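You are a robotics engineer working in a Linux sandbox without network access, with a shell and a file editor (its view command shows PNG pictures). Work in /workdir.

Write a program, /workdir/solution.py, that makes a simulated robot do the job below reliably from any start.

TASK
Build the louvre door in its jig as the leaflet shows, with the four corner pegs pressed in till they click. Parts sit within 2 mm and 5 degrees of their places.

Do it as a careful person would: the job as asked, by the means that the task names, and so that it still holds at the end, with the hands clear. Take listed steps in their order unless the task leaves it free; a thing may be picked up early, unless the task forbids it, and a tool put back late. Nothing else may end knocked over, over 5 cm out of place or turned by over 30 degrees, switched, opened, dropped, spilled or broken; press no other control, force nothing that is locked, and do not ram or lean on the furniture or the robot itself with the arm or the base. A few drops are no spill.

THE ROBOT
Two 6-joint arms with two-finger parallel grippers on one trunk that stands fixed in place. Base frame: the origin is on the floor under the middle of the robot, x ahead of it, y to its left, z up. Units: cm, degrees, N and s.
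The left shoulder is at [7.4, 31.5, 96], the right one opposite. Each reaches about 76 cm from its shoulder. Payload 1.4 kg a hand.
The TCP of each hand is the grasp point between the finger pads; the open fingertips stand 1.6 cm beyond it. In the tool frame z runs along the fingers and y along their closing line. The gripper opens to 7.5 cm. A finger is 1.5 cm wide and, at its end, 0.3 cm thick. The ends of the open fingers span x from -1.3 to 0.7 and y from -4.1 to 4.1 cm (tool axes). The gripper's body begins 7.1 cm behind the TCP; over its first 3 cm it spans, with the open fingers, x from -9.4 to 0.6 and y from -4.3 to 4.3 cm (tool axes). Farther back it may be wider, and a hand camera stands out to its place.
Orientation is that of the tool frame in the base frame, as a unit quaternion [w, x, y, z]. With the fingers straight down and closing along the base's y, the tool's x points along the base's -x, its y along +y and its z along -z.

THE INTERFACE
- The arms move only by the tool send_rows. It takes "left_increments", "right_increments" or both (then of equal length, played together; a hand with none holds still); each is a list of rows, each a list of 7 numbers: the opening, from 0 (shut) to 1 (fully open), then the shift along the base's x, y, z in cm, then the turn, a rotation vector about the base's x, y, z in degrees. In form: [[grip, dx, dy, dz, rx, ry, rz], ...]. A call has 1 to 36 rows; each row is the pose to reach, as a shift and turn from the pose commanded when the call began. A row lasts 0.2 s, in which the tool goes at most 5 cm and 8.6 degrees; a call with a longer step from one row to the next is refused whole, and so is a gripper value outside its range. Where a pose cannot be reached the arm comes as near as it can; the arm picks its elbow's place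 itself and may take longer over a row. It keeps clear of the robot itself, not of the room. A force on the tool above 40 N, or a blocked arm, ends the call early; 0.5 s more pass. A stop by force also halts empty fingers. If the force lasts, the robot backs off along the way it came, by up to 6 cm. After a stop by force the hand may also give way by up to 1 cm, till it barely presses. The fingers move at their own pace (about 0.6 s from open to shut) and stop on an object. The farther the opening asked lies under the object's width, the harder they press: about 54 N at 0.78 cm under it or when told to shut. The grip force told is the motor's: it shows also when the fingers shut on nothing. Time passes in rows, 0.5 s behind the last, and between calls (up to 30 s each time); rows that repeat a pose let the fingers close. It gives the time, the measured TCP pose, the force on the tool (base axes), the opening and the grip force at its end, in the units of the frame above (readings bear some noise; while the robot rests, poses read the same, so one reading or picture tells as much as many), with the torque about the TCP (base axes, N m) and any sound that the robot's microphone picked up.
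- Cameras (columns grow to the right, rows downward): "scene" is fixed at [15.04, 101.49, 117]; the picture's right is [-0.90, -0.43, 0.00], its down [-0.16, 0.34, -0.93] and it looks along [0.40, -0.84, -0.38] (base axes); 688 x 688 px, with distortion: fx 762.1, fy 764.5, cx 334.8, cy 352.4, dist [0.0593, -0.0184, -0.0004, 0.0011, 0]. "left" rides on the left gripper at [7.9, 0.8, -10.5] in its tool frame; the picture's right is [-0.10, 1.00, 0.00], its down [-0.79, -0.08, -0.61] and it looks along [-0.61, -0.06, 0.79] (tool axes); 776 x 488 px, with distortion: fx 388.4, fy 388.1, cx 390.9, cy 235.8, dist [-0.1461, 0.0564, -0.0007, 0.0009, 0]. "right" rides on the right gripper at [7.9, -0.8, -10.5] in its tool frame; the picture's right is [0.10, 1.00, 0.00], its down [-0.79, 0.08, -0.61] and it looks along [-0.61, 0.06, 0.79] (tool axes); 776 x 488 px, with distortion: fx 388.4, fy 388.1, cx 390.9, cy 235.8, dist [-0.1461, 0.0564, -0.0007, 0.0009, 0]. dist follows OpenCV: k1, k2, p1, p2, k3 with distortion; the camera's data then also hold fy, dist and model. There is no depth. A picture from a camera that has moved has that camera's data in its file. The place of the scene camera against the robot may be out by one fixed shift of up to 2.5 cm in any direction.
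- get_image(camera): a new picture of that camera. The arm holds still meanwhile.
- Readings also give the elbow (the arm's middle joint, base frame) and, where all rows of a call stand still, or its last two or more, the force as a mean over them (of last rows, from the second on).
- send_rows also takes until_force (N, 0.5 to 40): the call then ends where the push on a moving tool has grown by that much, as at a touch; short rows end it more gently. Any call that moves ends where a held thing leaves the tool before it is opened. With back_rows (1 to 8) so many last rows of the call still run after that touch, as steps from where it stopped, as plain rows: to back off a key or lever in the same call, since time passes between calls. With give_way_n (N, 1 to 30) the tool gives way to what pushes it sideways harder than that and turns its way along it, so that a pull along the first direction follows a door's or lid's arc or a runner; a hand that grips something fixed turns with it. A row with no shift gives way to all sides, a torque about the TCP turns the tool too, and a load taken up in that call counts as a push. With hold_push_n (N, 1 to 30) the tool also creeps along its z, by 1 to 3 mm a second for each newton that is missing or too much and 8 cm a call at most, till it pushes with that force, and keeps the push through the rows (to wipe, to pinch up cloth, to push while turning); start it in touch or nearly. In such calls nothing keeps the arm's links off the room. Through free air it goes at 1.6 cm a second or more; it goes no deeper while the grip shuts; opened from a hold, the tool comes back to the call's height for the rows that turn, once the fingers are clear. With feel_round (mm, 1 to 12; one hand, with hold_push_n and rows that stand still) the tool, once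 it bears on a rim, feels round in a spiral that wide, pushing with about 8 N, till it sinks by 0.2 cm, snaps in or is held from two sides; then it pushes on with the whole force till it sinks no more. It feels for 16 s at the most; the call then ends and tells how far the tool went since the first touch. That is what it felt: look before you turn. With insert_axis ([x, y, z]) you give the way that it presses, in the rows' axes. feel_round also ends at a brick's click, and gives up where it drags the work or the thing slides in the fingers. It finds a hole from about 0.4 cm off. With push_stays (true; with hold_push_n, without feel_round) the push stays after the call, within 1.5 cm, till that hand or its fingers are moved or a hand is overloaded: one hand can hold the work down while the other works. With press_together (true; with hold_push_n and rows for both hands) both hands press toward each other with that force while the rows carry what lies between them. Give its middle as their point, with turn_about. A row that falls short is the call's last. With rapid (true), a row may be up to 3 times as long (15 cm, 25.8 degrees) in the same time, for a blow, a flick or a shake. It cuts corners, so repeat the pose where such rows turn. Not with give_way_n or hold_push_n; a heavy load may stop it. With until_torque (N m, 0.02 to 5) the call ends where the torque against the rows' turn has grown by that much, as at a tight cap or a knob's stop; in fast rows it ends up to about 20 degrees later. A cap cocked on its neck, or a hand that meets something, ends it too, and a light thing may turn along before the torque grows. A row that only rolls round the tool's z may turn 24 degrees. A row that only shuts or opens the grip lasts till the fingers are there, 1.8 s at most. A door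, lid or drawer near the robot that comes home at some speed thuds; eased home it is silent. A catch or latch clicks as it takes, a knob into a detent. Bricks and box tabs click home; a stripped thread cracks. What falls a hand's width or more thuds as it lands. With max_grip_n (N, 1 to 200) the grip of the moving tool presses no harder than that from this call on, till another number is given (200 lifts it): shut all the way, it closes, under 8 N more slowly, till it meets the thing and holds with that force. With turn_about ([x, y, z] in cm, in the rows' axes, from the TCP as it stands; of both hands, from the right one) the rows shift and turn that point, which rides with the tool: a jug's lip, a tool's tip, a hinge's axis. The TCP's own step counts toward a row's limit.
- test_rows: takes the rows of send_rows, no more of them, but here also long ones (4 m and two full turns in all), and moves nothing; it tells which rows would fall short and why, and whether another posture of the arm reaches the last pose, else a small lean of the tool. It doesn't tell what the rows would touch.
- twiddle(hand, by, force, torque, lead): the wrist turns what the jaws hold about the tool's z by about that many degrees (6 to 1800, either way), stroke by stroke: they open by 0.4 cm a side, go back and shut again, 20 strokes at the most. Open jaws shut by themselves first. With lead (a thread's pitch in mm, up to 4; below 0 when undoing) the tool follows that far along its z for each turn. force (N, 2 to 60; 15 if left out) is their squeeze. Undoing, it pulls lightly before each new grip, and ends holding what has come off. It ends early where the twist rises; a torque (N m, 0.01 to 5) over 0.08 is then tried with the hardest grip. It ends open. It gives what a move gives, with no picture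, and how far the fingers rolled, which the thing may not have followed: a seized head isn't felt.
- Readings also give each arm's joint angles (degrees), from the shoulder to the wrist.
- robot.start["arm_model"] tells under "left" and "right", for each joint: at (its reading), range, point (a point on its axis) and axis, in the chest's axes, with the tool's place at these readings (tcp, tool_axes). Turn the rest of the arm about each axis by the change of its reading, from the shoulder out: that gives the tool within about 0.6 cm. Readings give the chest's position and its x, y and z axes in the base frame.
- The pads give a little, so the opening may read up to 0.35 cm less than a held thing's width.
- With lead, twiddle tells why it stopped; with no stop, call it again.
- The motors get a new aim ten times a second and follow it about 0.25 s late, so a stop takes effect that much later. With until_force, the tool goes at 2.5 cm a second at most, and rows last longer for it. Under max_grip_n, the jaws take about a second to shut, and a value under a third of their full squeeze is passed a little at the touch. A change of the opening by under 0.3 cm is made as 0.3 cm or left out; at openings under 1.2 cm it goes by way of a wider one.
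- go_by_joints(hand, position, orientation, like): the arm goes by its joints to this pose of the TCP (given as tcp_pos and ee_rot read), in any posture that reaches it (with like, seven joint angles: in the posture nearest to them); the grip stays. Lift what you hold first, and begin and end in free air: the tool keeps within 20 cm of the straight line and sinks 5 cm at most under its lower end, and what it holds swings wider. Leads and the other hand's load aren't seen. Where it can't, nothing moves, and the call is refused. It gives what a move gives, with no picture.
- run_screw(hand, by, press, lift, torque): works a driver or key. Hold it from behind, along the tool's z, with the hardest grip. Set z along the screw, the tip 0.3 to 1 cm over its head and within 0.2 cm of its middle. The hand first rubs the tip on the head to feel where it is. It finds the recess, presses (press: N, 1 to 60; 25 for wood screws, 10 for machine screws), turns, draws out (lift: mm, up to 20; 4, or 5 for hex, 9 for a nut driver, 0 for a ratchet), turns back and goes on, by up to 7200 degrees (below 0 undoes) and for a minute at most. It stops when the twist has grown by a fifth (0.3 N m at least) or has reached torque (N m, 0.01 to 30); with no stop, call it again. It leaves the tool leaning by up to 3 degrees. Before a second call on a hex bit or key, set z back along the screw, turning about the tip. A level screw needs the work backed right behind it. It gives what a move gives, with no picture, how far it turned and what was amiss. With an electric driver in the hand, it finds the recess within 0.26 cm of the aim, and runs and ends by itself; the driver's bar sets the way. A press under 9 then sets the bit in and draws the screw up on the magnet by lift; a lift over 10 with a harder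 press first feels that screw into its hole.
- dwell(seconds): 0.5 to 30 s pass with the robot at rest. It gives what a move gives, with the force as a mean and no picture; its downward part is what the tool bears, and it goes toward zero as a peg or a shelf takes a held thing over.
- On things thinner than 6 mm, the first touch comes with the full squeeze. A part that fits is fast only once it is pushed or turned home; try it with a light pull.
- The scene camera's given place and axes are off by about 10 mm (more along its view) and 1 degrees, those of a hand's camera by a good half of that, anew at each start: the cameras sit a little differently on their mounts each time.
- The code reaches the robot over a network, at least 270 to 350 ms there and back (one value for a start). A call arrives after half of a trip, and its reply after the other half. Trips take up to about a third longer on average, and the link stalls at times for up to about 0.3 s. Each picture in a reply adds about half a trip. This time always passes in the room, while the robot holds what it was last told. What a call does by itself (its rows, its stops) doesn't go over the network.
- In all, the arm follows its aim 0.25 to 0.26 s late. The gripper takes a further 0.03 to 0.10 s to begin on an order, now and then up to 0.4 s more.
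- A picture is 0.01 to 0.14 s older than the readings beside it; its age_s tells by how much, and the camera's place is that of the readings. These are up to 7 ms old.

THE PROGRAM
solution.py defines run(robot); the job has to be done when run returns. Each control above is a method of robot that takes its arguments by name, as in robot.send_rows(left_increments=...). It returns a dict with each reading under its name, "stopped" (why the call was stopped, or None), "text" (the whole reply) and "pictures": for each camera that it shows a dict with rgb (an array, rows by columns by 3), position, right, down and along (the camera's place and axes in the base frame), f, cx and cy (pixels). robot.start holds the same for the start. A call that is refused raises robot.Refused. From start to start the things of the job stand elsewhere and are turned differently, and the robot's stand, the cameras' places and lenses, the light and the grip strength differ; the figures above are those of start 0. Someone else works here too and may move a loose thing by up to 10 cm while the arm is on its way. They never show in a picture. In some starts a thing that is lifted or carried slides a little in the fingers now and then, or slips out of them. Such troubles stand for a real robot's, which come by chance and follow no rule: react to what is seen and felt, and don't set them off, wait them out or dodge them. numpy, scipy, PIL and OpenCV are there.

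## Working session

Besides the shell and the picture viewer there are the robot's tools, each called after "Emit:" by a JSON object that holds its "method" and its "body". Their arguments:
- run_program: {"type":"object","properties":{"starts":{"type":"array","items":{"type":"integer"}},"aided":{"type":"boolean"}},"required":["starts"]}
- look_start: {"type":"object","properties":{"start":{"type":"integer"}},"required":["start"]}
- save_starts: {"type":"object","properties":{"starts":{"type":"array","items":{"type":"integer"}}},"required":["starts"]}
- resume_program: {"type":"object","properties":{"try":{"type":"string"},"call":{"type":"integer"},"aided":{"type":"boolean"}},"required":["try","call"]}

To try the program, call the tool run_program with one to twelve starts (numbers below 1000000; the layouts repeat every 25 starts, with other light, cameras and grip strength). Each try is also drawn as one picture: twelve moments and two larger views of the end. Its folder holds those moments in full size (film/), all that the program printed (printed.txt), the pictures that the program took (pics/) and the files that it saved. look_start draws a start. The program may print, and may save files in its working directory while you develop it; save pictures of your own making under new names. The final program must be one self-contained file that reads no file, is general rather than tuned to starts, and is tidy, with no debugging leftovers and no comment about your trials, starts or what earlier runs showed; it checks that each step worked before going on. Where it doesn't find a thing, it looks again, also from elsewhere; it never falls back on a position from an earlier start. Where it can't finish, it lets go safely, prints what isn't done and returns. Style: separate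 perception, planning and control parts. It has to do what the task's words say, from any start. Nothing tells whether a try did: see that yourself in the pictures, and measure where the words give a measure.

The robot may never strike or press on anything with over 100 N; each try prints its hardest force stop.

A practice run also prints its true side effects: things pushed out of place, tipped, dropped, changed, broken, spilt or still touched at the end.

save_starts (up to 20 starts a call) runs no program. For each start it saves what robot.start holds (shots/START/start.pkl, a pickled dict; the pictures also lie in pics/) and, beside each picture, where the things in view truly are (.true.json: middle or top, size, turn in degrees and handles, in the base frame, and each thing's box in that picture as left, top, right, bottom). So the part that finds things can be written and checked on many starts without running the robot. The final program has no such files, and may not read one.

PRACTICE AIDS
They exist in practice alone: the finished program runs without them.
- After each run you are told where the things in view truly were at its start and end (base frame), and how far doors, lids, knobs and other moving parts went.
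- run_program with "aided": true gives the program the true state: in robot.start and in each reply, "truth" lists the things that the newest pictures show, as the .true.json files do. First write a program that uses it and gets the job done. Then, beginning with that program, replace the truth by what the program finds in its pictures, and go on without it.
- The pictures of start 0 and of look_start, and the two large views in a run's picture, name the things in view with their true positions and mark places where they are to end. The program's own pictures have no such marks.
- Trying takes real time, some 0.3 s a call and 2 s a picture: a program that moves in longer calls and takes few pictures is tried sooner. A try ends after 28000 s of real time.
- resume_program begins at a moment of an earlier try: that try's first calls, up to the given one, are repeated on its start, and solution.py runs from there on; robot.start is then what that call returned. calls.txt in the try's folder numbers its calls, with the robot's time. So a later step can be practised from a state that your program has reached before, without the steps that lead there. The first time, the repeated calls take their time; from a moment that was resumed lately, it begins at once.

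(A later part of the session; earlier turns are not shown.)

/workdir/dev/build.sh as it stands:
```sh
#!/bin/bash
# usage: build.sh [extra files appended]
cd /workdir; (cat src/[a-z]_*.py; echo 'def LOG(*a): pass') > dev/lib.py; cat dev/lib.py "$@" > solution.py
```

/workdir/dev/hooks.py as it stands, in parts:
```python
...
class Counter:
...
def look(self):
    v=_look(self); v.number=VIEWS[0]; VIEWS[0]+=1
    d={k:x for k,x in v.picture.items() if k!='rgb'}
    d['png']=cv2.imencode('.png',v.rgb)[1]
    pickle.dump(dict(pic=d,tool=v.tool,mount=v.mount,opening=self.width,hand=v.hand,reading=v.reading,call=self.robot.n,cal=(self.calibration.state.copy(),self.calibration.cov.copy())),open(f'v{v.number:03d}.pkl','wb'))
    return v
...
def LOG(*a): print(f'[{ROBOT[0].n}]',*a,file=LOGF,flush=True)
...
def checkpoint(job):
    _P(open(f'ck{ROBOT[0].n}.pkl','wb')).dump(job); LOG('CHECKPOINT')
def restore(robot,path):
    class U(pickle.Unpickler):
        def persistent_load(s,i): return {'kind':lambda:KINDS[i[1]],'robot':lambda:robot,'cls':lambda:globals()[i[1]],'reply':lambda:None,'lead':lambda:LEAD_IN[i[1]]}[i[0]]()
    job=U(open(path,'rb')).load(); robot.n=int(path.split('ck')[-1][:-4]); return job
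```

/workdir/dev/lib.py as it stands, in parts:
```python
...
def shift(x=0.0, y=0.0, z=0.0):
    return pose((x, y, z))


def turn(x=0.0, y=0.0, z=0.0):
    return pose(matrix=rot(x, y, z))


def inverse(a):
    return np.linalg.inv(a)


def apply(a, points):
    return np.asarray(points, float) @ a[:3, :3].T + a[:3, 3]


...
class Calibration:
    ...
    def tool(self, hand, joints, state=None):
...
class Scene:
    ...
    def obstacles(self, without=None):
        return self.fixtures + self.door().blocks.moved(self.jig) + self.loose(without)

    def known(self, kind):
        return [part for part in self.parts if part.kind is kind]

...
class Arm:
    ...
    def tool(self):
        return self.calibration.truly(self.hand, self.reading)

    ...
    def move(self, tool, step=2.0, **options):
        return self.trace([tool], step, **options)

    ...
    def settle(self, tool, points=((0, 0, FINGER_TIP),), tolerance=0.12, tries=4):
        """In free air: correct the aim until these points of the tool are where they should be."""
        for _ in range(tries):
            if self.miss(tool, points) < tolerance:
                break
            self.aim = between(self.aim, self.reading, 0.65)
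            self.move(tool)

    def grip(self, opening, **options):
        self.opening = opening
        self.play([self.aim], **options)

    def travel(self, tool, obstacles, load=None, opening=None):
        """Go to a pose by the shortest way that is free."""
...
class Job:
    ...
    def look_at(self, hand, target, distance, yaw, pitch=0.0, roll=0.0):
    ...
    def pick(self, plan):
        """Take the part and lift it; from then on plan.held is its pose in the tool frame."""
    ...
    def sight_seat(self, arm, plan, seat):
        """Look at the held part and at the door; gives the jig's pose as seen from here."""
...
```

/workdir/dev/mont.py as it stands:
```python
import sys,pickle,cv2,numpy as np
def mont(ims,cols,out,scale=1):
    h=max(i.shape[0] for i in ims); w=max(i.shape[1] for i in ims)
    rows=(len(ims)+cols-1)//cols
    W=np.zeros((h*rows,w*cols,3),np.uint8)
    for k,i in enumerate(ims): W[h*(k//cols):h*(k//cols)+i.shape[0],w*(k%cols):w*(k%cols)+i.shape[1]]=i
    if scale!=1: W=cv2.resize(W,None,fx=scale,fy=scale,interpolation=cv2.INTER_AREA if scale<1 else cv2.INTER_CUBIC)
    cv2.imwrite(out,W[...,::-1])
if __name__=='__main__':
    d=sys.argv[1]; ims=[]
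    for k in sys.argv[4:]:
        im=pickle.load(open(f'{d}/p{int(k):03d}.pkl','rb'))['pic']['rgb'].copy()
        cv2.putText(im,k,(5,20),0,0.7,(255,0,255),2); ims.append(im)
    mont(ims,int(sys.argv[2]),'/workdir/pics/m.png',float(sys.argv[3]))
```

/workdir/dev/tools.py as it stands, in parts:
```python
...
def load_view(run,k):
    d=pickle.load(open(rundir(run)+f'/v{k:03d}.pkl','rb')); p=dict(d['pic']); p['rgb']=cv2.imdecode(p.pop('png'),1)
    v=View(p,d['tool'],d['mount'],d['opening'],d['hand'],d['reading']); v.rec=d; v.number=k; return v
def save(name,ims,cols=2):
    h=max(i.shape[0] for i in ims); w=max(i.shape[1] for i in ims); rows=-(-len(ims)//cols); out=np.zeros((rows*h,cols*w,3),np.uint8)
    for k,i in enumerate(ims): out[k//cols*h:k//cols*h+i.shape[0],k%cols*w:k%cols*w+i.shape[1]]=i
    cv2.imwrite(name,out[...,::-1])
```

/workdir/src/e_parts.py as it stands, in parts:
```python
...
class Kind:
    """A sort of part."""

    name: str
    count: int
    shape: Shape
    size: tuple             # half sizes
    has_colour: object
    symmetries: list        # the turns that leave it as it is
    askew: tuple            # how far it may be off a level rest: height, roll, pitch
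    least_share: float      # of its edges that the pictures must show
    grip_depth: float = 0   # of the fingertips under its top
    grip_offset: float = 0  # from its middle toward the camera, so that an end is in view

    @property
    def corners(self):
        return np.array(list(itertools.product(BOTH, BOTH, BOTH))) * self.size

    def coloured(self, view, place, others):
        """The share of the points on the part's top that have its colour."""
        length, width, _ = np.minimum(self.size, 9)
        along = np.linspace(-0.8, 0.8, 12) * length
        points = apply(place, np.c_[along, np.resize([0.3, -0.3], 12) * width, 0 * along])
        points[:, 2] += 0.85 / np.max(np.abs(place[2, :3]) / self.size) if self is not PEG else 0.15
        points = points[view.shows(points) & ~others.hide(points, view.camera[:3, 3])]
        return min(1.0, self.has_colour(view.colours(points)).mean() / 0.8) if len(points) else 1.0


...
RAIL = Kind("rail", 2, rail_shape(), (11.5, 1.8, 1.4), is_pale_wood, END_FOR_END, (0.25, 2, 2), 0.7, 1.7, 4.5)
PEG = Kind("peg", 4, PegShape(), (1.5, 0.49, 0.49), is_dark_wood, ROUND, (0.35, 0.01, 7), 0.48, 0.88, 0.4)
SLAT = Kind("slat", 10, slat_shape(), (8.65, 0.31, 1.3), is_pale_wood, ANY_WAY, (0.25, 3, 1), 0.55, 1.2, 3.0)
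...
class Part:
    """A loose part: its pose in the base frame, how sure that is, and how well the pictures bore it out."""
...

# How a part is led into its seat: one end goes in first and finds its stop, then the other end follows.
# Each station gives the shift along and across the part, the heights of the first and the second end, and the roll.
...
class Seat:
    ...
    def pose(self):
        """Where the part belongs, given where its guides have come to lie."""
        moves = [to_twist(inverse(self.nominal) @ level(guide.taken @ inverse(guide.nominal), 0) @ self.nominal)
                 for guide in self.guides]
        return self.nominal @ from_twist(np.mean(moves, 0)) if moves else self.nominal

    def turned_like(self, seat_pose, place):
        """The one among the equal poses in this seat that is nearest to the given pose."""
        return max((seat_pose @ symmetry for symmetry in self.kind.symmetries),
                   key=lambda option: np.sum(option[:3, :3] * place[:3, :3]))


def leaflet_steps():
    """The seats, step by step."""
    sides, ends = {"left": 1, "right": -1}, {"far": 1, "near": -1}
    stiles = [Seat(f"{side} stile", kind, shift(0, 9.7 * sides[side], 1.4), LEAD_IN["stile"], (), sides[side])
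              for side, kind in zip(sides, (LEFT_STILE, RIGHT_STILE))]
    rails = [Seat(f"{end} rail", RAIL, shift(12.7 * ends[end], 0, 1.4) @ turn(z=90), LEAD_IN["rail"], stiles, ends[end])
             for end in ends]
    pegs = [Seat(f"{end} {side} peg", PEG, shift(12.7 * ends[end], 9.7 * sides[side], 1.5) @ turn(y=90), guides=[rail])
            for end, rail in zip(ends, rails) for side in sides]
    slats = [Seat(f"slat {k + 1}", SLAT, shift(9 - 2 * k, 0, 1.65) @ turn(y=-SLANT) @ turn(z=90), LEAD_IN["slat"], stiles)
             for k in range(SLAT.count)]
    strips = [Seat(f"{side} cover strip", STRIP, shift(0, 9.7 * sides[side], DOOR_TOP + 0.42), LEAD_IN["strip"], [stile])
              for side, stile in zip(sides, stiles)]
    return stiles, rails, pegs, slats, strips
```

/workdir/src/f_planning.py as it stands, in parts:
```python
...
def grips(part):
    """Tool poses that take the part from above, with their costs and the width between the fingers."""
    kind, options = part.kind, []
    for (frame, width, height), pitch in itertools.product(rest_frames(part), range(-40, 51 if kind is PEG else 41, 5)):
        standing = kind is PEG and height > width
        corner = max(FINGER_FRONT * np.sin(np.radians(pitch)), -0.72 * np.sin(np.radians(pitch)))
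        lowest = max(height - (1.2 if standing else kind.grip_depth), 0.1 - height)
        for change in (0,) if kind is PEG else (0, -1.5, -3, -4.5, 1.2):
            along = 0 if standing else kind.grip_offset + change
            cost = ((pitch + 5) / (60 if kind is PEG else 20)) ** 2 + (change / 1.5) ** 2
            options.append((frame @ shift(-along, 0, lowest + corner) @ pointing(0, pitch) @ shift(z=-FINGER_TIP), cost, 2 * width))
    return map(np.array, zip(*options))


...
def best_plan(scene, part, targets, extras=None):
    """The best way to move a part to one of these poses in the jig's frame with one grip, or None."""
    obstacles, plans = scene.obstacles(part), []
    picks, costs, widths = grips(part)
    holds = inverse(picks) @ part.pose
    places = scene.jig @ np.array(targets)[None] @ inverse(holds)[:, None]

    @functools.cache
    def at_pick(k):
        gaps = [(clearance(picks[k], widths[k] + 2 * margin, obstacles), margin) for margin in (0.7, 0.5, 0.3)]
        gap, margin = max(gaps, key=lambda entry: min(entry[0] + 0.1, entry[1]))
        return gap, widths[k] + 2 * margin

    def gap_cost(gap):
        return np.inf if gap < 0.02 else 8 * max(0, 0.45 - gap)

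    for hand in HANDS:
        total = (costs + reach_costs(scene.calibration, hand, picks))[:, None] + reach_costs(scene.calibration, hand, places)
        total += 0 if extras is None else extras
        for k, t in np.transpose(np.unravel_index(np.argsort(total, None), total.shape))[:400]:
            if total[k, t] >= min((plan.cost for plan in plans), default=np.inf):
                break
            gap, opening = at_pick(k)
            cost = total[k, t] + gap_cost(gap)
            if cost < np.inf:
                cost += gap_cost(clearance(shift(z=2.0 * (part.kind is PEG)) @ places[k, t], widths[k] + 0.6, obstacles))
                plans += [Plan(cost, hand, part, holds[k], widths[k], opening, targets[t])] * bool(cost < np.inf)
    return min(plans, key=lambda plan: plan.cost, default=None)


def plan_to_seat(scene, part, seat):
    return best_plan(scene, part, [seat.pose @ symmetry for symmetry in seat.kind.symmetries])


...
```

Emit:
{"method": "run_program", "body": {"starts": [20], "aided": true}}

```text
start 20: the program crashed; ended at 140 s after 59 calls; force stops 0; side effects: lv stile left is still touched; picture: runs/012_start20/film.png
truly, at the start (base frame, cm): louvre jig middle [37.5, 9.0, 75.8], turned -90.0 degrees; left slotted stile middle [37.0, -11.1, 76.3], turned -88.0 degrees; lapped rail middle [37.4, -24.1, 76.3], turned 2.0 degrees; cover strip middle [38.7, 54.8, 76.0], turned -91.0 degrees; right slotted stile middle [37.2, -17.5, 76.3], turned -88.0 degrees; lapped rail middle [37.6, -30.5, 76.3], turned 2.0 degrees; cover strip middle [38.6, 49.0, 76.0], turned -91.0 degrees; louvre slat middle [24.3, 37.4, 76.4], turned -91.0 degrees; louvre slat middle [27.4, 37.3, 76.4], turned -91.0 degrees; louvre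 slat middle [30.5, 37.3, 76.4], turned -91.0 degrees; louvre slat middle [33.6, 37.2, 76.4], turned -91.0 degrees; louvre slat middle [36.7, 37.1, 76.4], turned -91.0 degrees; louvre slat middle [39.8, 37.0, 76.4], turned -91.0 degrees; louvre slat middle [42.9, 37.0, 76.4], turned -91.0 degrees; louvre slat middle [46.0, 36.9, 76.4], turned -91.0 degrees; louvre slat middle [49.1, 36.8, 76.4], turned -91.0 degrees
truly, at the end (base frame, cm): louvre jig middle [30.7, 9.4, 75.8], turned -90.0 degrees; left slotted stile middle [37.1, 18.5, 81.1], turned -90.0 degrees; lapped rail middle [37.4, -24.1, 76.3], turned 2.0 degrees; cover strip middle [38.7, 54.8, 76.0], turned -91.0 degrees; right slotted stile middle [37.2, -17.5, 76.3], turned -88.0 degrees; lapped rail middle [37.6, -30.5, 76.3], turned 2.0 degrees; cover strip middle [38.6, 49.0, 76.0], turned -91.0 degrees; louvre slat middle [24.3, 37.4, 76.4], turned -91.0 degrees; louvre slat middle [27.4, 37.3, 76.4], turned -91.0 degrees; louvre slat middle [30.5, 37.3, 76.4], turned -91.0 degrees; louvre slat middle [33.6, 37.2, 76.4], turned -91.0 degrees; louvre slat middle [36.7, 37.1, 76.4], turned -91.0 degrees; louvre slat middle [39.8, 37.0, 76.4], turned -91.0 degrees; louvre slat middle [42.9, 37.0, 76.4], turned -91.0 degrees; louvre slat middle [46.0, 36.9, 76.4], turned -91.0 degrees; louvre slat middle [49.1, 36.8, 76.4], turned -91.0 degrees
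Traceback (most recent call last):
  File "solution.py", line 1572, in run
    job.pick(plan); job.insert(plan,seat)
                    ~~~~~~~~~~^^^^^^^^^^^
  File "solution.py", line 1490, in insert
    jig = self.sight_seat(arm, plan, seat)
  File "solution.py", line 1474, in sight_seat
    raise Trouble("the jig is not where it was")
<run_path>.Trouble: the jig is not where it was
```

```bash
cd /workdir && cat runs/012_start20/log.txt | cut -c1-150; cat runs/012_start20/printed.txt | head; tail -15 runs/012_start20/calls.txt | cut -c1-200
```

```text
[12]     door v4 n=182 s=0.81 [-0.9  -0.84  0.4   1.2  -0.05 -6.53]
[14]     door v5 n=192 s=0.85 [-0.36 -0.3  -0.32 -0.16  0.29  0.26]
[16]     door v6 n=166 s=0.79 [ 0.06  0.02  0.11 -0.1  -0.74  0.22]
[18]     door v7 n=176 s=0.79 [ 0.06 -0.07  0.04  0.67 -0.2  -0.13]
[20]     door v8 n=162 s=0.88 [ 0.   -0.07  0.08  0.29 -0.3  -0.16]
[23]     door v9 n=193 s=0.84 [ 0.    0.02  0.01 -0.02 -0.01  0.06]
[25]     door v10 n=197 s=0.81 [ 0.04  0.29  0.12 -0.31 -0.68  0.39]
[27]     door v11 n=193 s=0.82 [ 0.03  0.23 -0.01 -0.23 -0.22  0.09]
[29]     door v12 n=184 s=0.79 [ 0.2   0.05 -0.04 -0.28  0.06  0.14]
[31]     door v13 n=173 s=0.90 [ 0.17  0.05 -0.02 -0.05 -0.09  0.17]
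[48]   found left stile [ 36.76 -11.41  76.13] yaw 2 tilt 0 share 0.91
[48]   found right stile [ 37.01 -17.85  76.17] yaw 2 tilt 0 share 0.92
[48]   found rail [ 37.15 -24.45  76.09] yaw 2 tilt 0 share 0.94
[48]   found rail [ 37.3  -30.86  76.13] yaw 2 tilt 1 share 0.94
[48]   found tray [ 37.5  -36.05  75.24] yaw 2 tilt 0 share 0.98
[48]   found peg [ 53.06 -30.37  75.27] yaw 16 tilt 3 share 0.77
[48]   found peg [ 37.67 -41.98  74.56] yaw 172 tilt 1 share 0.62
[48]   found peg [ 24.07 -33.99  75.26] yaw 7 tilt 1 share 0.55
[48]   found peg [ 21.06 -41.45  74.74] yaw 149 tilt 4 share 0.57
[48] CHECKPOINT
[48] == left stile left 0.6 5.0
[51]     part v22 n=88 s=0.96 [ 0.04  0.09  0.26 -0.15 -0.29 -0.04]
[54]     at grip [-0.07 -0.   -0.04  0.11 -0.28 -0.11]
[55]     width 3.57
[57]     held v23 n=63 s=0.93 [ 0.12  0.01  0.11 -0.03 -0.14  0.2 ] 
[59]     held v24 n=65 s=0.97 [-0.    0.    0.01 -0.01 -0.    0.01] 
[59]     door v24 n=37 s=0.37 [ 0.03 -0.39  0.09  0.17 -0.1  -0.13]
Traceback (most recent call last):
  File "solution.py", line 1572, in run
    job.pick(plan); job.insert(plan,seat)
                    ~~~~~~~~~~^^^^^^^^^^^
  File "solution.py", line 1490, in insert
    jig = self.sight_seat(arm, plan, seat)
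45 97.7 s send_rows
46 98.0 s get_image
47 100.4 s send_rows
48 100.7 s get_image
49 121.2 s send_rows
50 127.3 s send_rows
51 127.7 s get_image
52 129.4 s send_rows
53 130.5 s send_rows
54 132.1 s send_rows
55 133.8 s send_rows
56 135.5 s send_rows
57 135.8 s get_image
58 139.1 s send_rows
59 139.5 s get_image
```

View /workdir/runs/012_start20/film.png

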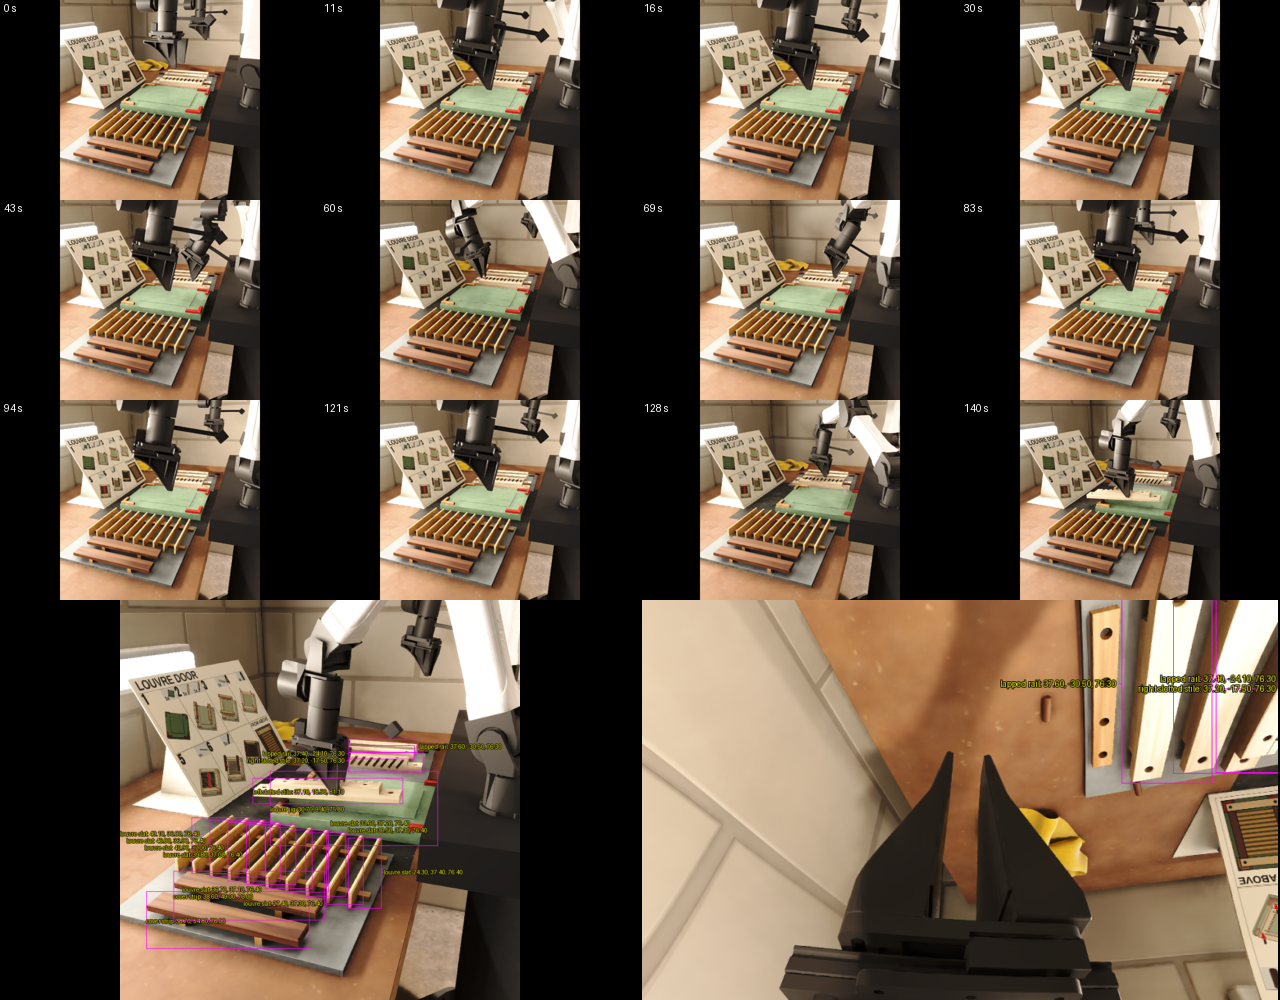

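Emit:
{"method": "run_program", "body": {"starts": [20,12], "aided": true}}

```text
start 20: the program ran to its end; ended at 333 s after 185 calls; force stops 0; side effects: none; picture: runs/013_start20/film.png
truly, at the start (base frame, cm): louvre jig middle [37.5, 9.0, 75.8], turned -90.0 degrees; left slotted stile middle [37.0, -11.1, 76.3], turned -88.0 degrees; lapped rail middle [37.4, -24.1, 76.3], turned 2.0 degrees; cover strip middle [38.7, 54.8, 76.0], turned -91.0 degrees; right slotted stile middle [37.2, -17.5, 76.3], turned -88.0 degrees; lapped rail middle [37.6, -30.5, 76.3], turned 2.0 degrees; cover strip middle [38.6, 49.0, 76.0], turned -91.0 degrees; louvre slat middle [24.3, 37.4, 76.4], turned -91.0 degrees; louvre slat middle [27.4, 37.3, 76.4], turned -91.0 degrees; louvre slat middle [30.5, 37.3, 76.4], turned -91.0 degrees; louvre slat middle [33.6, 37.2, 76.4], turned -91.0 degrees; louvre slat middle [36.7, 37.1, 76.4], turned -91.0 degrees; louvre slat middle [39.8, 37.0, 76.4], turned -91.0 degrees; louvre slat middle [42.9, 37.0, 76.4], turned -91.0 degrees; louvre slat middle [46.0, 36.9, 76.4], turned -91.0 degrees; louvre slat middle [49.1, 36.8, 76.4], turned -91.0 degrees
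truly, at the end (base frame, cm): louvre jig middle [37.5, 9.0, 75.8], turned -90.0 degrees; left slotted stile middle [37.5, 18.7, 78.0], turned -90.0 degrees; lapped rail middle [50.2, 9.0, 78.0], turned 90.0 degrees; cover strip middle [38.7, 54.8, 76.0], turned -91.0 degrees; right slotted stile middle [37.5, -0.7, 78.0], turned -90.0 degrees; lapped rail middle [24.8, 9.0, 78.0], turned 90.0 degrees; cover strip middle [38.6, 49.0, 76.0], turned -91.0 degrees; louvre slat middle [24.3, 37.4, 76.4], turned -91.0 degrees; louvre slat middle [27.4, 37.3, 76.4], turned -91.0 degrees; louvre slat middle [30.5, 37.3, 76.4], turned -91.0 degrees; louvre slat middle [33.6, 37.2, 76.4], turned -91.0 degrees; louvre slat middle [36.7, 37.1, 76.4], turned -91.0 degrees; louvre slat middle [39.8, 37.0, 76.4], turned -91.0 degrees; louvre slat middle [42.9, 37.0, 76.4], turned -91.0 degrees; louvre slat middle [46.0, 36.9, 76.4], turned -91.0 degrees; louvre slat middle [49.1, 36.8, 76.4], turned -91.0 degrees

start 12: the program crashed; ended at 300 s after 163 calls; force stops 0; side effects: lv rail0 is still touched; picture: runs/013_start12/film.png
truly, at the start (base frame, cm): louvre jig middle [37.5, 14.0, 75.8], turned -90.0 degrees; left slotted stile middle [37.5, -5.4, 76.3], turned -93.0 degrees; lapped rail middle [44.0, -17.9, 76.3], turned 176.0 degrees; cover strip middle [35.1, 60.1, 76.0], turned -85.0 degrees; right slotted stile middle [37.1, -11.8, 76.3], turned -93.0 degrees; lapped rail middle [36.5, -24.8, 76.3], turned -3.0 degrees; cover strip middle [27.6, 54.4, 76.0], turned 96.0 degrees; louvre slat middle [22.7, 41.3, 76.4], turned -85.0 degrees; louvre slat middle [25.8, 41.6, 76.4], turned -85.0 degrees; louvre slat middle [28.9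, 41.8, 76.4], turned -85.0 degrees; louvre slat middle [32.0, 42.1, 76.4], turned -85.0 degrees; louvre slat middle [35.1, 42.3, 76.4], turned -85.0 degrees; louvre slat middle [38.2, 42.6, 76.4], turned -85.0 degrees; louvre slat middle [41.3, 42.9, 76.4], turned -85.0 degrees; louvre slat middle [44.4, 43.1, 76.4], turned -85.0 degrees; louvre slat middle [47.5, 43.4, 76.4], turned -85.0 degrees
truly, at the end (base frame, cm): louvre jig middle [37.5, 14.0, 75.8], turned -90.0 degrees; left slotted stile middle [37.5, 23.7, 78.0], turned -90.0 degrees; lapped rail middle [50.2, 14.2, 82.4], turned -90.0 degrees; cover strip middle [35.1, 60.1, 76.0], turned -85.0 degrees; right slotted stile middle [37.5, 4.3, 78.0], turned -90.0 degrees; lapped rail middle [36.5, -24.8, 76.3], turned -3.0 degrees; cover strip middle [27.6, 54.4, 76.0], turned 96.0 degrees; louvre slat middle [22.7, 41.3, 76.4], turned -85.0 degrees; louvre slat middle [25.8, 41.6, 76.4], turned -85.0 degrees; louvre slat middle [28.9, 41.8, 76.4], turned -85.0 degrees; louvre slat middle [32.0, 42.1, 76.4], turned -85.0 degrees; louvre slat middle [35.1, 42.3, 76.4], turned -85.0 degrees; louvre slat middle [38.2, 42.6, 76.4], turned -85.0 degrees; louvre slat middle [41.3, 42.9, 76.4], turned -85.0 degrees; louvre slat middle [44.4, 43.1, 76.4], turned -85.0 degrees; louvre slat middle [47.5, 43.4, 76.4], turned -85.0 degrees
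Traceback (most recent call last):
  File "solution.py", line 1572, in run
    job.pick(plan); job.insert(plan,seat)
                    ~~~~~~~~~~^^^^^^^^^^^
  File "solution.py", line 1506, in insert
    raise Trouble(f"the {seat.name} does not go in")
<run_path>.Trouble: the far rail does not go in
```

```bash
cd /workdir && for s in 20 12; do grep -v -e door -e found runs/013_start$s/log.txt | cut -c1-150 | head -70; done
```

```text
[48] CHECKPOINT
[48] == left stile left 0.6 5.0
[51]     part v22 n=88 s=0.97 [ 0.09  0.06  0.26 -0.16 -0.29 -0.05]
[55]     at grip [ 0.18 -0.05  0.13  0.27 -0.12  0.36]
[56]     width 3.57
[58]     held v23 n=58 s=0.85 [-0.11  0.02  0.03  0.11  0.11  0.23] 
[60]     held v24 n=64 s=0.97 [ 0.01 -0.01  0.03 -0.01 -0.27 -0.02] 
[63]    above   [-0.44 -0.38  2.38  0.06  3.28 -0.22]
[64]    station [-0.39 -0.48  1.25 -0.03  2.95 -0.34]
[65]    station [ 0.03 -0.46  1.02  0.26  3.64 -0.09]
[66]    station [-0.03 -0.53  0.53 -0.21  1.25 -0.1 ]
[67]    station [-0.02  0.05  0.43 -0.74  0.9  -0.25]
[68]    station [-0.09  0.03 -0.01 -0.84  0.11 -0.14]
[69]     held v25 n=65 s=0.98 [-0.01 -0.    0.02 -0.02 -0.3  -0.07] 
[69]    seen    [-0.05  0.05  0.08 -0.96 -0.31 -0.04]
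[73]   RESULT left stile tries 1 s=0.87 [-0.04 -0.01  0.04 -0.68 -0.06 -0.08]
[73] CHECKPOINT
[73] == right stile right 0.0 5.0
[76]     part v27 n=74 s=0.97 [-0.04  0.15  0.16  0.11  0.    0.01]
[78]     at grip [-0.09  0.04 -0.09 -0.14  0.07  0.02]
[79]     width 3.57
[81]     held v28 n=32 s=0.86 [ 0.12 -0.01  0.13  0.11 -0.6  -0.31] 
[83]     held v29 n=35 s=0.95 [ 0.   -0.   -0.    0.01  0.05 -0.02] 
[88]    above   [-0.2   0.49  2.59  0.17  2.92 -0.24]
[89]    station [-0.27  0.52  1.42  0.06  3.03 -0.12]
[90]    station [ 0.25  0.35  1.31 -0.26  3.62  0.01]
[91]    station [0.21 0.37 0.64 0.17 1.21 0.12]
[92]    station [ 0.24 -0.23  0.57  0.73  0.43 -0.02]
[93]    station [ 0.09 -0.16  0.07  0.84  0.19 -0.14]
[94]     held v30 n=35 s=0.95 [-0.   -0.    0.01  0.01 -0.13  0.01] 
[94]    seen    [ 0.08 -0.06  0.14  0.9   0.06 -0.01]
[98]   RESULT right stile tries 1 s=1.00 [ 0.    0.01  0.    0.4  -0.13 -0.01]
[98] CHECKPOINT
[98] == far rail right 3.4 5.0
[100]     part v32 n=81 s=1.00 [ 0.12 -0.01  0.14  0.01 -0.07 -0.1 ]
[104]     at grip [-0.05  0.02 -0.04 -0.18 -0.11  0.09]
[105]     width 3.56
[107]     held v33 n=56 s=0.85 [ 0.06  0.05  0.01 -0.02  0.01  0.48] 
[109]     held v34 n=49 s=0.74 [-0.   -0.01 -0.01  0.    0.05 -0.04] 
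[114]    above   [-0.28 -0.35  2.6  -8.01  3.81  0.2 ]
[115]    station [-0.28 -0.33  1.64 -8.06  4.13  0.36]
[116]    station [ 0.3  -0.28  1.42 -7.44  4.57  0.2 ]
[117]    station [ 0.19 -0.34  0.92 -7.89  0.78 -0.31]
[118]    station [ 0.12 -0.09  0.99 -0.97  0.57 -0.57]
[119]    station [ 0.19  0.05  0.44 -0.6  -0.8  -0.06]
[120]     held v35 n=49 s=0.74 [ 0.02 -0.01  0.01  0.   -0.23 -0.04] 
[120]    seen    [ 0.16 -0.01  0.48 -0.76 -1.08  0.02]
[123]    above   [-0.27 -0.39  2.76 -7.96  3.56  0.29]
[124]    station [-0.26 -0.44  1.75 -8.24  3.96  0.38]
[125]    station [ 0.31 -0.38  1.64 -8.06  4.48  0.27]
[126]    station [ 0.18 -0.47  0.99 -8.1   1.1  -0.2 ]
[127]    station [ 0.06 -0.16  1.06 -0.97  0.74 -0.58]
[128]    station [ 0.21 -0.03  0.66 -0.66 -0.53 -0.18]
[129]     held v36 n=55 s=0.82 [ 0.14 -0.   -0.03 -0.11 -0.46 -0.27] SLID
[129]    seen    [ 0.26 -0.09  0.57 -0.77 -0.91 -0.54]
[132]    above   [-0.21 -0.39  2.71 -8.11  3.64  0.19]
[133]    station [-0.1  -0.38  1.92 -8.21  3.9   0.25]
[134]    station [ 0.42 -0.24  1.78 -7.97  4.32  0.24]
[135]    station [ 0.14 -0.46  1.04 -8.02  0.89 -0.5 ]
[136]    station [ 0.24  0.03  1.27 -0.97  0.75 -0.34]
[137]    station [ 0.22 -0.11  0.29 -1.14  0.25 -0.31]
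[138]     held v37 n=60 s=0.88 [ 0.    0.   -0.   -0.   -0.05  0.02] 
[138]    seen    [ 0.27 -0.01  0.23 -1.12  0.32 -0.06]
[140]    above   [-0.23 -0.37  2.76 -8.15  3.56  0.2 ]
[141]    station [-0.09 -0.38  1.99 -8.31  3.64  0.5 ]
[142]    station [ 0.49 -0.26  1.72 -7.87  4.42  0.37]
[143]    station [ 0.42 -0.29  1.01 -8.28  0.79 -0.29]
[144]    station [ 0.27  0.09  1.31 -0.65  0.36 -0.41]
[145]    station [ 0.28  0.05  1.27 -1.14 -0.17 -0.46]
[146]     held v38 n=54 s=0.81 [ 0.01  0.   -0.01 -0.01  0.07 -0.04] 
[48] CHECKPOINT
[48] == left stile left 0.1 5.0
[51]     part v22 n=93 s=0.95 [ 0.23  0.08  0.27 -0.16  0.02 -0.03]
[54]     at grip [ 0.1   0.05  0.02  0.02 -0.18 -0.08]
[55]     width 3.56
[57]     held v23 n=41 s=0.87 [ 0.02  0.02  0.12 -0.17 -0.36  0.08] 
[59]     held v24 n=41 s=0.84 [ 0.04 -0.01 -0.02 -0.    0.28 -0.01] 
[60]    above   [-0.41 -0.47  2.34  0.1   3.22 -0.08]
[61]    station [-0.45 -0.32  1.02  0.11  3.21  0.04]
[62]    station [ 0.16 -0.23  1.08  0.26  4.01 -0.08]
[63]    station [ 0.11 -0.36  0.5  -0.27  0.84 -0.19]
[64]    station [ 0.13  0.17  0.27 -0.92  0.4   0.02]
[65]    station [ 0.1   0.12  0.09 -1.05  0.06  0.13]
[66]     held v25 n=40 s=0.83 [ 0.   -0.    0.   -0.01 -0.15 -0.07] 
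[66]    seen    [-0.    0.09  0.12 -1.14 -0.07  0.16]
[70]   RESULT left stile tries 1 s=0.92 [-0.02 -0.    0.02 -0.34 -0.02 -0.01]
[70] CHECKPOINT
[70] == right stile right 0.0 5.0
[73]     part v27 n=80 s=1.00 [-0.01  0.11  0.12  0.08 -0.05 -0.03]
[75]     at grip [ 0.09  0.07 -0.09  0.13  0.24 -0.07]
[76]     width 3.56
[78]     held v28 n=37 s=0.88 [-0.03 -0.    0.13  0.08  0.15 -0.25] 
[80]     held v29 n=34 s=0.81 [-0.    0.   -0.    0.   -0.    0.01] 
[83]    above   [-0.32  0.33  2.38 -0.06  3.37 -0.09]
[84]    station [-0.51  0.23  0.97 -0.18  3.24 -0.31]
[85]    station [ 0.19  0.3   1.3  -0.17  3.37 -0.08]
[86]    station [ 0.04  0.33  0.56 -0.01  1.08  0.05]
[87]    station [ 0.14 -0.26  0.47  0.69  0.43 -0.21]
[88]    station [ 0.08 -0.11  0.02  1.15 -0.14 -0.12]
[89]     held v30 n=38 s=0.90 [ 0.    0.    0.02  0.01 -0.19  0.02] 
[89]    seen    [-0.02 -0.05  0.08  1.19 -0.16 -0.12]
[93]   RESULT right stile tries 1 s=1.00 [-0.    0.    0.    0.19 -0.14  0.  ]
[93] CHECKPOINT
[93] == far rail right 5.2 5.0
[95]     part v32 n=84 s=1.00 [-0.07  0.03  0.14 -0.01  0.16 -0.24]
[99]     at grip [ 0.09 -0.08  0.    0.43  0.09 -0.09]
[100]     width 3.56
[102]     held v33 n=33 s=0.67 [-0.16 -0.02  0.    0.25  0.53  0.36] 
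[104]     held v34 n=32 s=0.65 [ 0.01  0.   -0.07  0.02 -0.37  0.05] 
[109]    above   [-0.18 -0.35  2.84 -8.26  3.46  0.21]
[110]    station [-0.13 -0.39  1.9  -8.44  3.64  0.23]
[111]    station [ 0.47 -0.43  1.77 -8.25  4.02  0.13]
[112]    station [ 0.15 -0.5   0.85 -7.9   0.91 -0.65]
[113]    station [ 0.23 -0.1   1.21 -1.03  0.52 -0.92]
[114]    station [ 0.15 -0.2   0.08 -1.22  0.15 -0.82]
[115]     held v35 n=38 s=0.81 [ 0.34 -0.03 -0.76  0.16 -4.63  0.48] SLID
[115]    seen    [-0.17 -0.11 -0.56 -1.51  4.53 -0.38]
[121]    above   [-0.21 -0.41  2.84 -8.25  3.48  0.23]
[122]    station [-0.35 -0.39  1.49 -7.96  4.1   0.09]
[123]    station [ 0.7  -0.38  1.63 -8.05  3.95  0.32]
[124]    station [ 0.68 -0.29  0.73 -7.98  0.09 -0.14]
[125]    station [ 0.43 -0.06  1.15 -1.15  0.07 -0.22]
[126]    station [ 0.47 -0.07  0.02 -1.22 -0.   -0.25]
[127]     held v36 n=34 s=0.72 [ 0.   -0.   -0.01 -0.   -0.14 -0.04] 
[127]    seen    [ 0.63 -0.05  0.07 -1.2   0.03 -0.05]
[131]    above   [-0.25 -0.42  2.64 -8.05  3.69  0.22]
[132]    station [-0.18 -0.48  2.11 -8.58  3.5   0.27]
[133]    station [ 0.68 -0.46  2.02 -8.5   3.58  0.23]
[134]    station [ 0.7  -0.32  1.04 -8.09 -0.02  0.  ]
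[135]    station [ 0.49  0.17  1.6  -1.29 -0.44 -0.18]
[136]    station [ 0.62  0.11  1.42 -1.27 -0.95 -0.18]
[137]     held v37 n=24 s=0.53 [-0.   -0.01  0.03 -0.03 -0.65 -0.09] 
[137]    seen    [ 0.72  0.12  1.53 -1.25 -0.52 -0.28]
[140]    above   [-0.29 -0.31  2.67 -8.24  3.65  0.18]
[141]    station [-0.23 -0.37  1.8  -8.19  3.6   0.28]
[142]    station [ 0.79 -0.36  1.9  -8.35  3.45  0.66]
[143]    station [ 0.67 -0.18  0.83 -7.85  0.44 -0.04]
[144]    station [ 0.55 -0.01  1.51 -1.44 -0.7   0.  ]
[145]    station [ 0.49 -0.07  0.29 -1.38 -0.71 -0.15]
[146]     held v38 n=40 s=0.85 [-0.24  0.01  1.09 -0.41  6.05  0.02] SLID
```

```bash
cd /workdir && grep -v -e door -e found runs/013_start20/log.txt | cut -c1-150 | sed -n '71,140p'; cd dev; cat > t26.py <<'E'
from tools import *
ims=[]
for run,k in (((13,12),33),((13,12),34),((13,12),35),((13,12),36),((13,20),35),((13,20),38)):
    v=load_view(run,k); ims.append(v.rgb)
save('/tmp/a.png',ims,2)
E
python3 t26.py
```

```text
[146]    seen    [ 0.29  0.08  1.33 -1.16 -0.22 -0.45]
[149]    above   [-0.27 -0.38  2.72 -8.11  3.59  0.33]
[150]    station [-0.3  -0.26  1.63 -8.24  4.18  0.48]
[151]    station [ 0.52 -0.44  1.75 -8.05  4.19  0.36]
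[152]    station [ 0.24 -0.45  1.04 -8.32  0.89 -0.17]
[153]    station [ 0.24 -0.04  1.45 -1.36  0.12 -0.3 ]
[154]    station [ 0.19 -0.03  0.1  -1.37 -0.22 -0.23]
[155]     held v39 n=59 s=0.87 [ 0.01  0.   -0.01  0.01 -0.06  0.  ] 
[155]    seen    [ 0.12 -0.02 -0.03 -1.22 -0.24 -0.18]
[159]   RESULT far rail tries 5 s=0.93 [ 0.06  0.01 -0.07 -0.23 -0.18  0.15]
[159] CHECKPOINT
[159] == near rail right 0.0 5.0
[161]     part v41 n=74 s=1.00 [ 0.15 -0.07  0.11 -0.09 -0.03 -0.16]
[165]     at grip [-0.04 -0.09 -0.12  0.18 -0.13 -0.1 ]
[166]     width 3.56
[168]     held v42 n=31 s=0.97 [ 0.05 -0.   -0.17  0.05  1.23  0.16] 
[170]     held v43 n=32 s=1.00 [-0.    0.    0.02  0.   -0.07  0.05] 
[174]    above   [-0.25  0.43  2.73  8.04  3.56 -0.03]
[175]    station [-0.23  0.39  1.71  8.03  3.88 -0.19]
[176]    station [ 0.29  0.54  1.7   8.5   4.68 -0.45]
[177]    station [ 0.14  0.33  0.87  7.85  1.15 -0.35]
[178]    station [ 0.15 -0.16  1.01  0.74  0.68 -0.28]
[179]    station [ 0.18 -0.16  0.16  0.41  0.2  -0.19]
[180]     held v44 n=31 s=1.00 [ 0.    0.01  0.02 -0.   -0.16  0.05] 
[180]    seen    [ 0.01 -0.06  0.1   0.55 -0.12 -0.03]
[184]   RESULT near rail tries 1 s=1.00 [-0.    0.02 -0.02  0.23  0.42 -0.09]
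[185] CHECKPOINT
```

View /tmp/a.png

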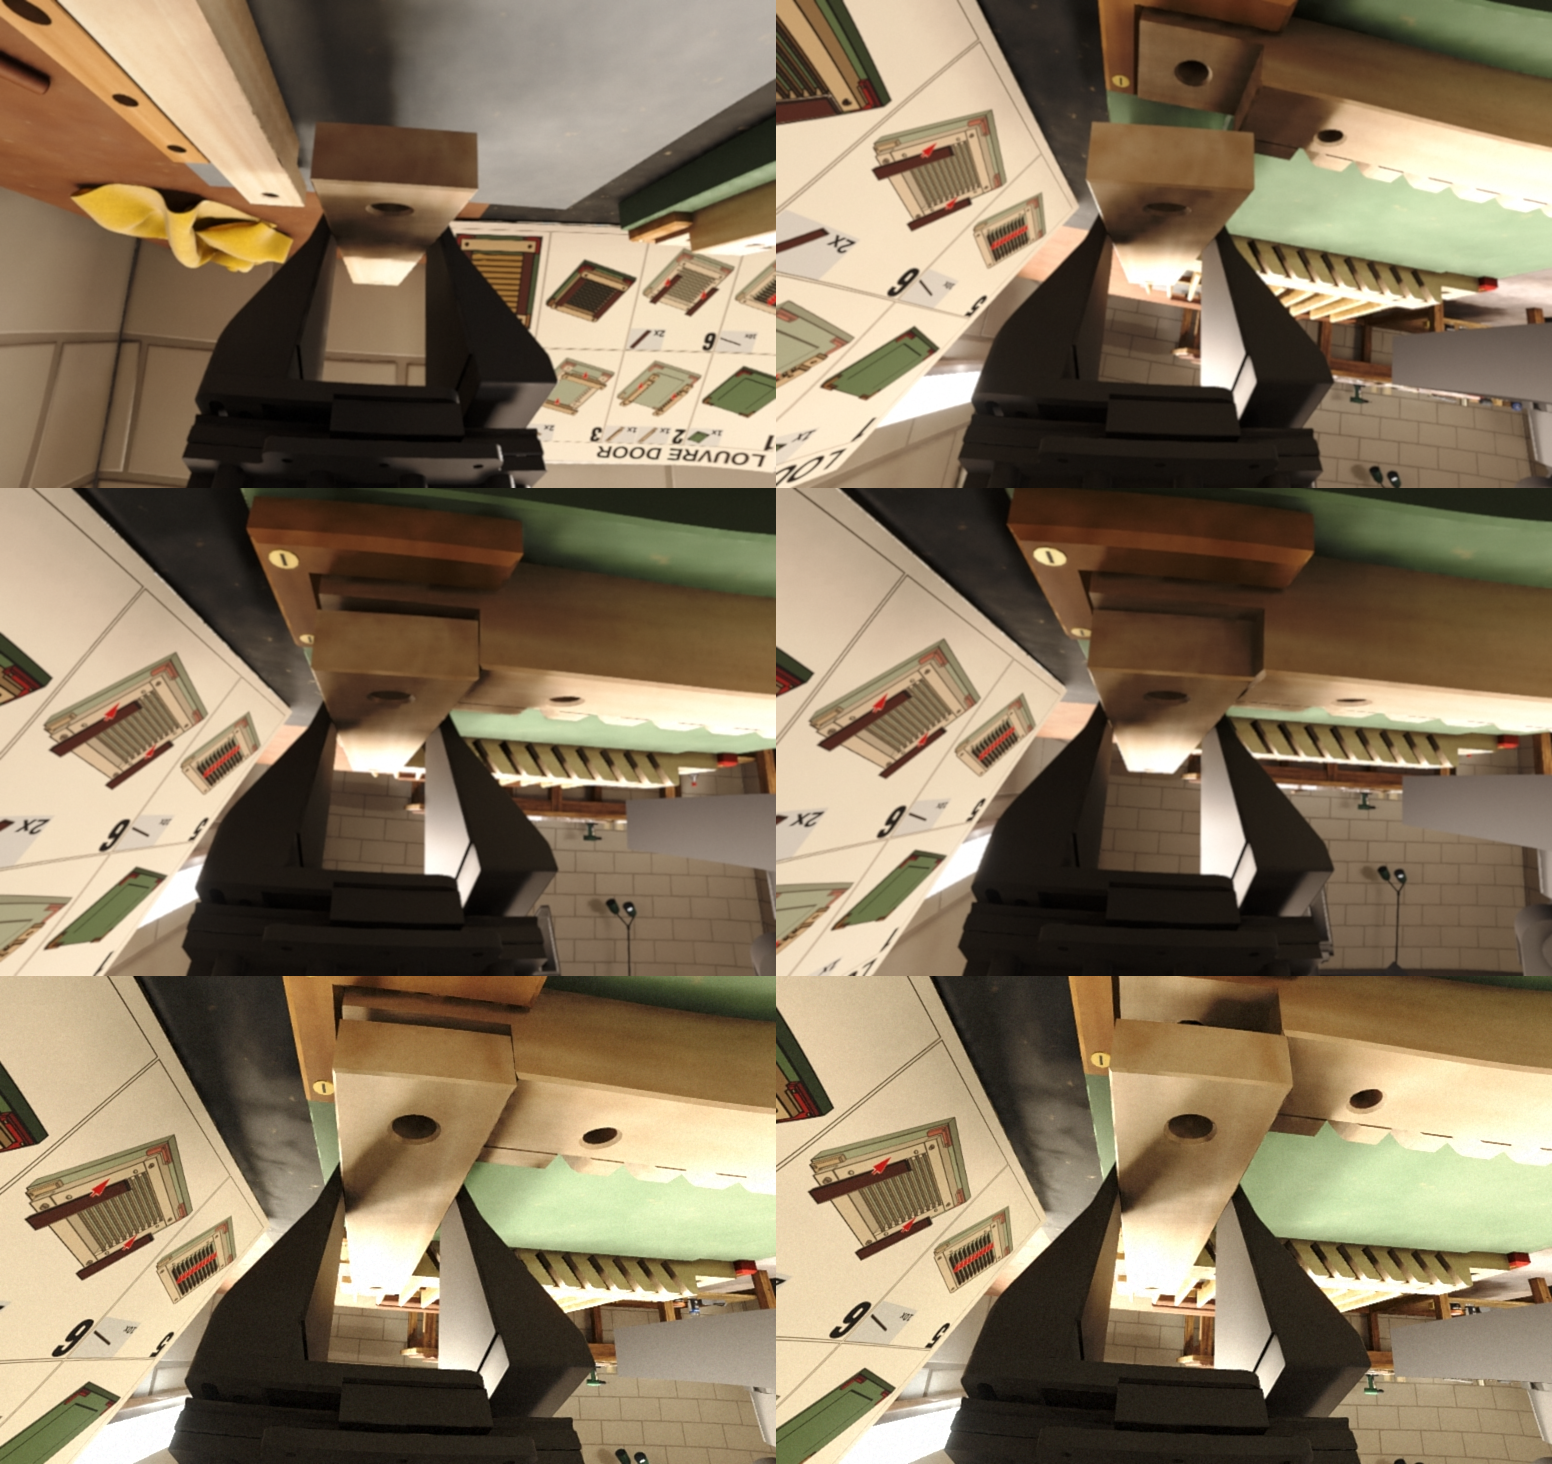

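```bash
cd /workdir && python3 - <<'E'
s=open('src/e_parts.py').read()
a=s.index('# How a part is led'); b=s.index('    @property\n    def pose(self):')
s=s[:a]+'''# How a part is led into its seat: one end goes in first and finds its stop, then the rest follows.
# Each station gives the shift along and across the part, the height, the dip of the first end, and the roll.
LEAD_IN = {
    "stile": [(-0.45, -0.4, 2.4, 3.2, 0), (-0.45, -0.4, 1.05, 3.2, 0), (0.6, -0.4, 1.0, 3.2, 0),
              (0.55, -0.4, 0.35, 0, 0), (0.3, 0.7, 0.3, 0, 0), (0.1, 0.6, -0.6, 0, 0), (0, 0.3, -0.8, 0, 0)],
    "rail": [(-0.35, -0.5, 2.7, 4, 8), (-0.35, -0.5, 1.45, 4, 8), (0.7, -0.5, 1.35, 4, 8), (0.7, -0.5, 0.8, 0, 8),
             (0.4, 0.5, 0.6, 0, 2), (0.2, 0.4, -0.6, 0, 0), (-0.2, 0, -1.2, 0, -1), (0, 0, -1.2, 0, 0)],
    "peg": [(-0.45, 0, 3.6, 20, 0), (-0.45, 0, 2.3, 20, 0), (0.5, 0, 2.2, 20, 0), (0.3, 0, 1.9, 0, 0), (0, 0, 1.0, 0, 0)],
    "slat": [(-0.3, 0, 4.0, 4, 0), (-0.3, 0, 2.7, 4, 0), (0.45, 0, 2.7, 4, 0),
             (0.45, 0, 1.7, 0, 0), (0, 0, 1.0, 0, 0), (0, 0, -0.6, 0, 0)],
    "strip": [(0, 0, 1.5, 0, 0), (0, 0, 1.1, 0, 0), (0, 0, -0.2, 0, 0)],
}


class Seat:
    """A part's place in the jig's frame, with the parts that guide it there and the side on which it has a stop."""

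    def __init__(self, name, kind, nominal, lead_in, guides=(), stop_side=1):
        self.name, self.kind, self.nominal = name, kind, nominal
        self.lead_in, self.guides, self.stop_side = lead_in, guides, stop_side
        self.taken = None

    def stations(self, tool):
        """The tool's poses on the way in, for a tool that has this pose once the part is home."""
        if self.kind is PEG:
            lean = tool[:3, 2] + 0.1 * tool[:3, 0]
            foot = shift(*self.pose[:2, 3]) @ turn(z=np.degrees(np.arctan2(lean[1], lean[0])))
        else:
            foot = self.pose @ shift(z=-self.kind.size[2])
        return np.array([foot @ shift(along, self.stop_side * across, height) @ turn(y=dip) @ turn(x=-self.stop_side * roll)
                         for along, across, height, dip, roll in self.lead_in]) @ inverse(foot) @ tool

'''+s[b:]
s=s.replace('@ turn(y=90), guides=[rail])','@ turn(y=90), LEAD_IN["peg"], [rail])')
s=s.replace('(0.35, 0.01, 7), 0.48, 0.88, 0.4)','(0.35, 0.01, 7), 0.48, 0.95, 0.85)')
open('src/e_parts.py','w').write(s)
s=open('src/f_planning.py').read()
s=s.replace('''            along = 0 if standing else kind.grip_offset + change
''','''            along = 0 if standing else kind.grip_offset + change
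            if kind is PEG and not standing:
                along = along + 0.6 * np.cos(np.radians(pitch)) * -1 if pitch >= 0 else -along + 0.6
''').replace("0.1 - height)","0.03 - height)").replace("shift(z=2.0 * (part.kind is PEG))","shift(z=1.9 * (part.kind is PEG))")
open('src/f_planning.py','w').write(s)
E
cat > dev/x5.py <<'E'
def refresh(job):
    for new,old in zip(itertools.chain(*leaflet_steps()),job.scene.seats):
        old.lead_in=new.lead_in; old.nominal=new.nominal
def run(robot):
    robot=Counter(robot); job=restore(robot,'/workdir/runs/013_start20/ck185.pkl'); sc=job.scene; refresh(job)
    for seat in (sc.steps[2][3],sc.steps[2][1]):
        plans=[plan_to_seat(sc,p,seat) for p in sc.known(PEG)]
        LOG([p and (p.hand,round(p.cost,1)) for p in plans])
        plan=min(filter(None,plans),key=lambda p:p.cost); arm=job.arms[plan.hand]
        LOG('==',seat.name,plan.hand,round(plan.cost,1),round(plan.opening,1),plan.held[:3,3],plan.held[:3,0])
        job.pick(plan); checkpoint(job)
        tools=lambda jig: jig@seat.stations(seat.turned_like(seat.pose,plan.target)@inverse(plan.held))
        def off():
            p=inverse(jig)@arm.tool@plan.held; a=p[:3,0]*np.sign(p[2,0]); return np.r_[p[:3,3]-1.5*a-(*seat.pose[:2,3],0),np.degrees(np.arcsin(a[:2]))]
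        arm.travel(shift(z=1.0)@tools(sc.jig)[0],sc.obstacles(),load=apply(plan.held,PEG.corners))
        jig=job.sight_seat(arm,plan,seat); above,*rest=tools(jig)
        arm.move(above,step=.8); arm.settle(above,apply(plan.held,PEG.corners),.12); LOG('above',off()); arm.look()
        for t in rest: arm.move(t,step=.4); LOG('station',off())
        jig=job.sight_seat(arm,plan,seat); LOG('seen',off())
        t=arm.tool; arm.move(t); arm.grip(2.0); arm.move(shift(z=4)@t,step=1); arm.look()
        job.look_at(plan.hand,apply(sc.jig,seat.pose[:3,3]),16,0,20); checkpoint(job)
E
dev/build.sh dev/hooks.py dev/x5.py; cd dev; cat > t27.py <<'E'
from tools import *
p=Part(PEG,shift(0,0,.49),np.eye(6))
for t,c,w in zip(*grips(p)):
    if t[0,0]<0: print(np.degrees(np.arcsin(t[0,2])).round(),'front',apply(t,(0.6,0,1.6)),'rear',apply(t,(-.72,0,1.6)))
E
python3 t27.py
```

```text
-40.0 front [-0.21  0.    0.88] rear [0.8  0.   0.03]
-35.0 front [-0.24  0.    0.79] rear [0.84 0.   0.03]
-30.0 front [-0.27  0.    0.69] rear [0.87 0.   0.03]
-25.0 front [-0.29  0.    0.59] rear [0.9  0.   0.03]
-20.0 front [-0.31  0.    0.48] rear [0.93 0.   0.03]
-15.0 front [-0.33  0.    0.37] rear [0.95 0.   0.03]
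-10.0 front [-0.34  0.    0.26] rear [0.96 0.   0.03]
-5.0 front [-0.35  0.    0.15] rear [0.97 0.   0.03]
0.0 front [-0.85  0.    0.03] rear [0.47 0.   0.03]
5.0 front [-0.85  0.    0.03] rear [0.46 0.   0.15]
10.0 front [-0.85  0.    0.03] rear [0.45 0.   0.26]
15.0 front [-0.85  0.    0.03] rear [0.43 0.   0.37]
20.0 front [-0.85  0.    0.03] rear [0.39 0.   0.48]
25.0 front [-0.85  0.    0.03] rear [0.35 0.   0.59]
30.0 front [-0.85  0.    0.03] rear [0.29 0.   0.69]
35.0 front [-0.85  0.    0.03] rear [0.23 0.   0.79]
40.0 front [-0.85  0.    0.03] rear [0.16 0.   0.88]
45.0 front [-0.85  0.    0.03] rear [0.08 0.   0.96]
50.0 front [-0.85  0.    0.03] rear [-0.    0.    1.04]
```

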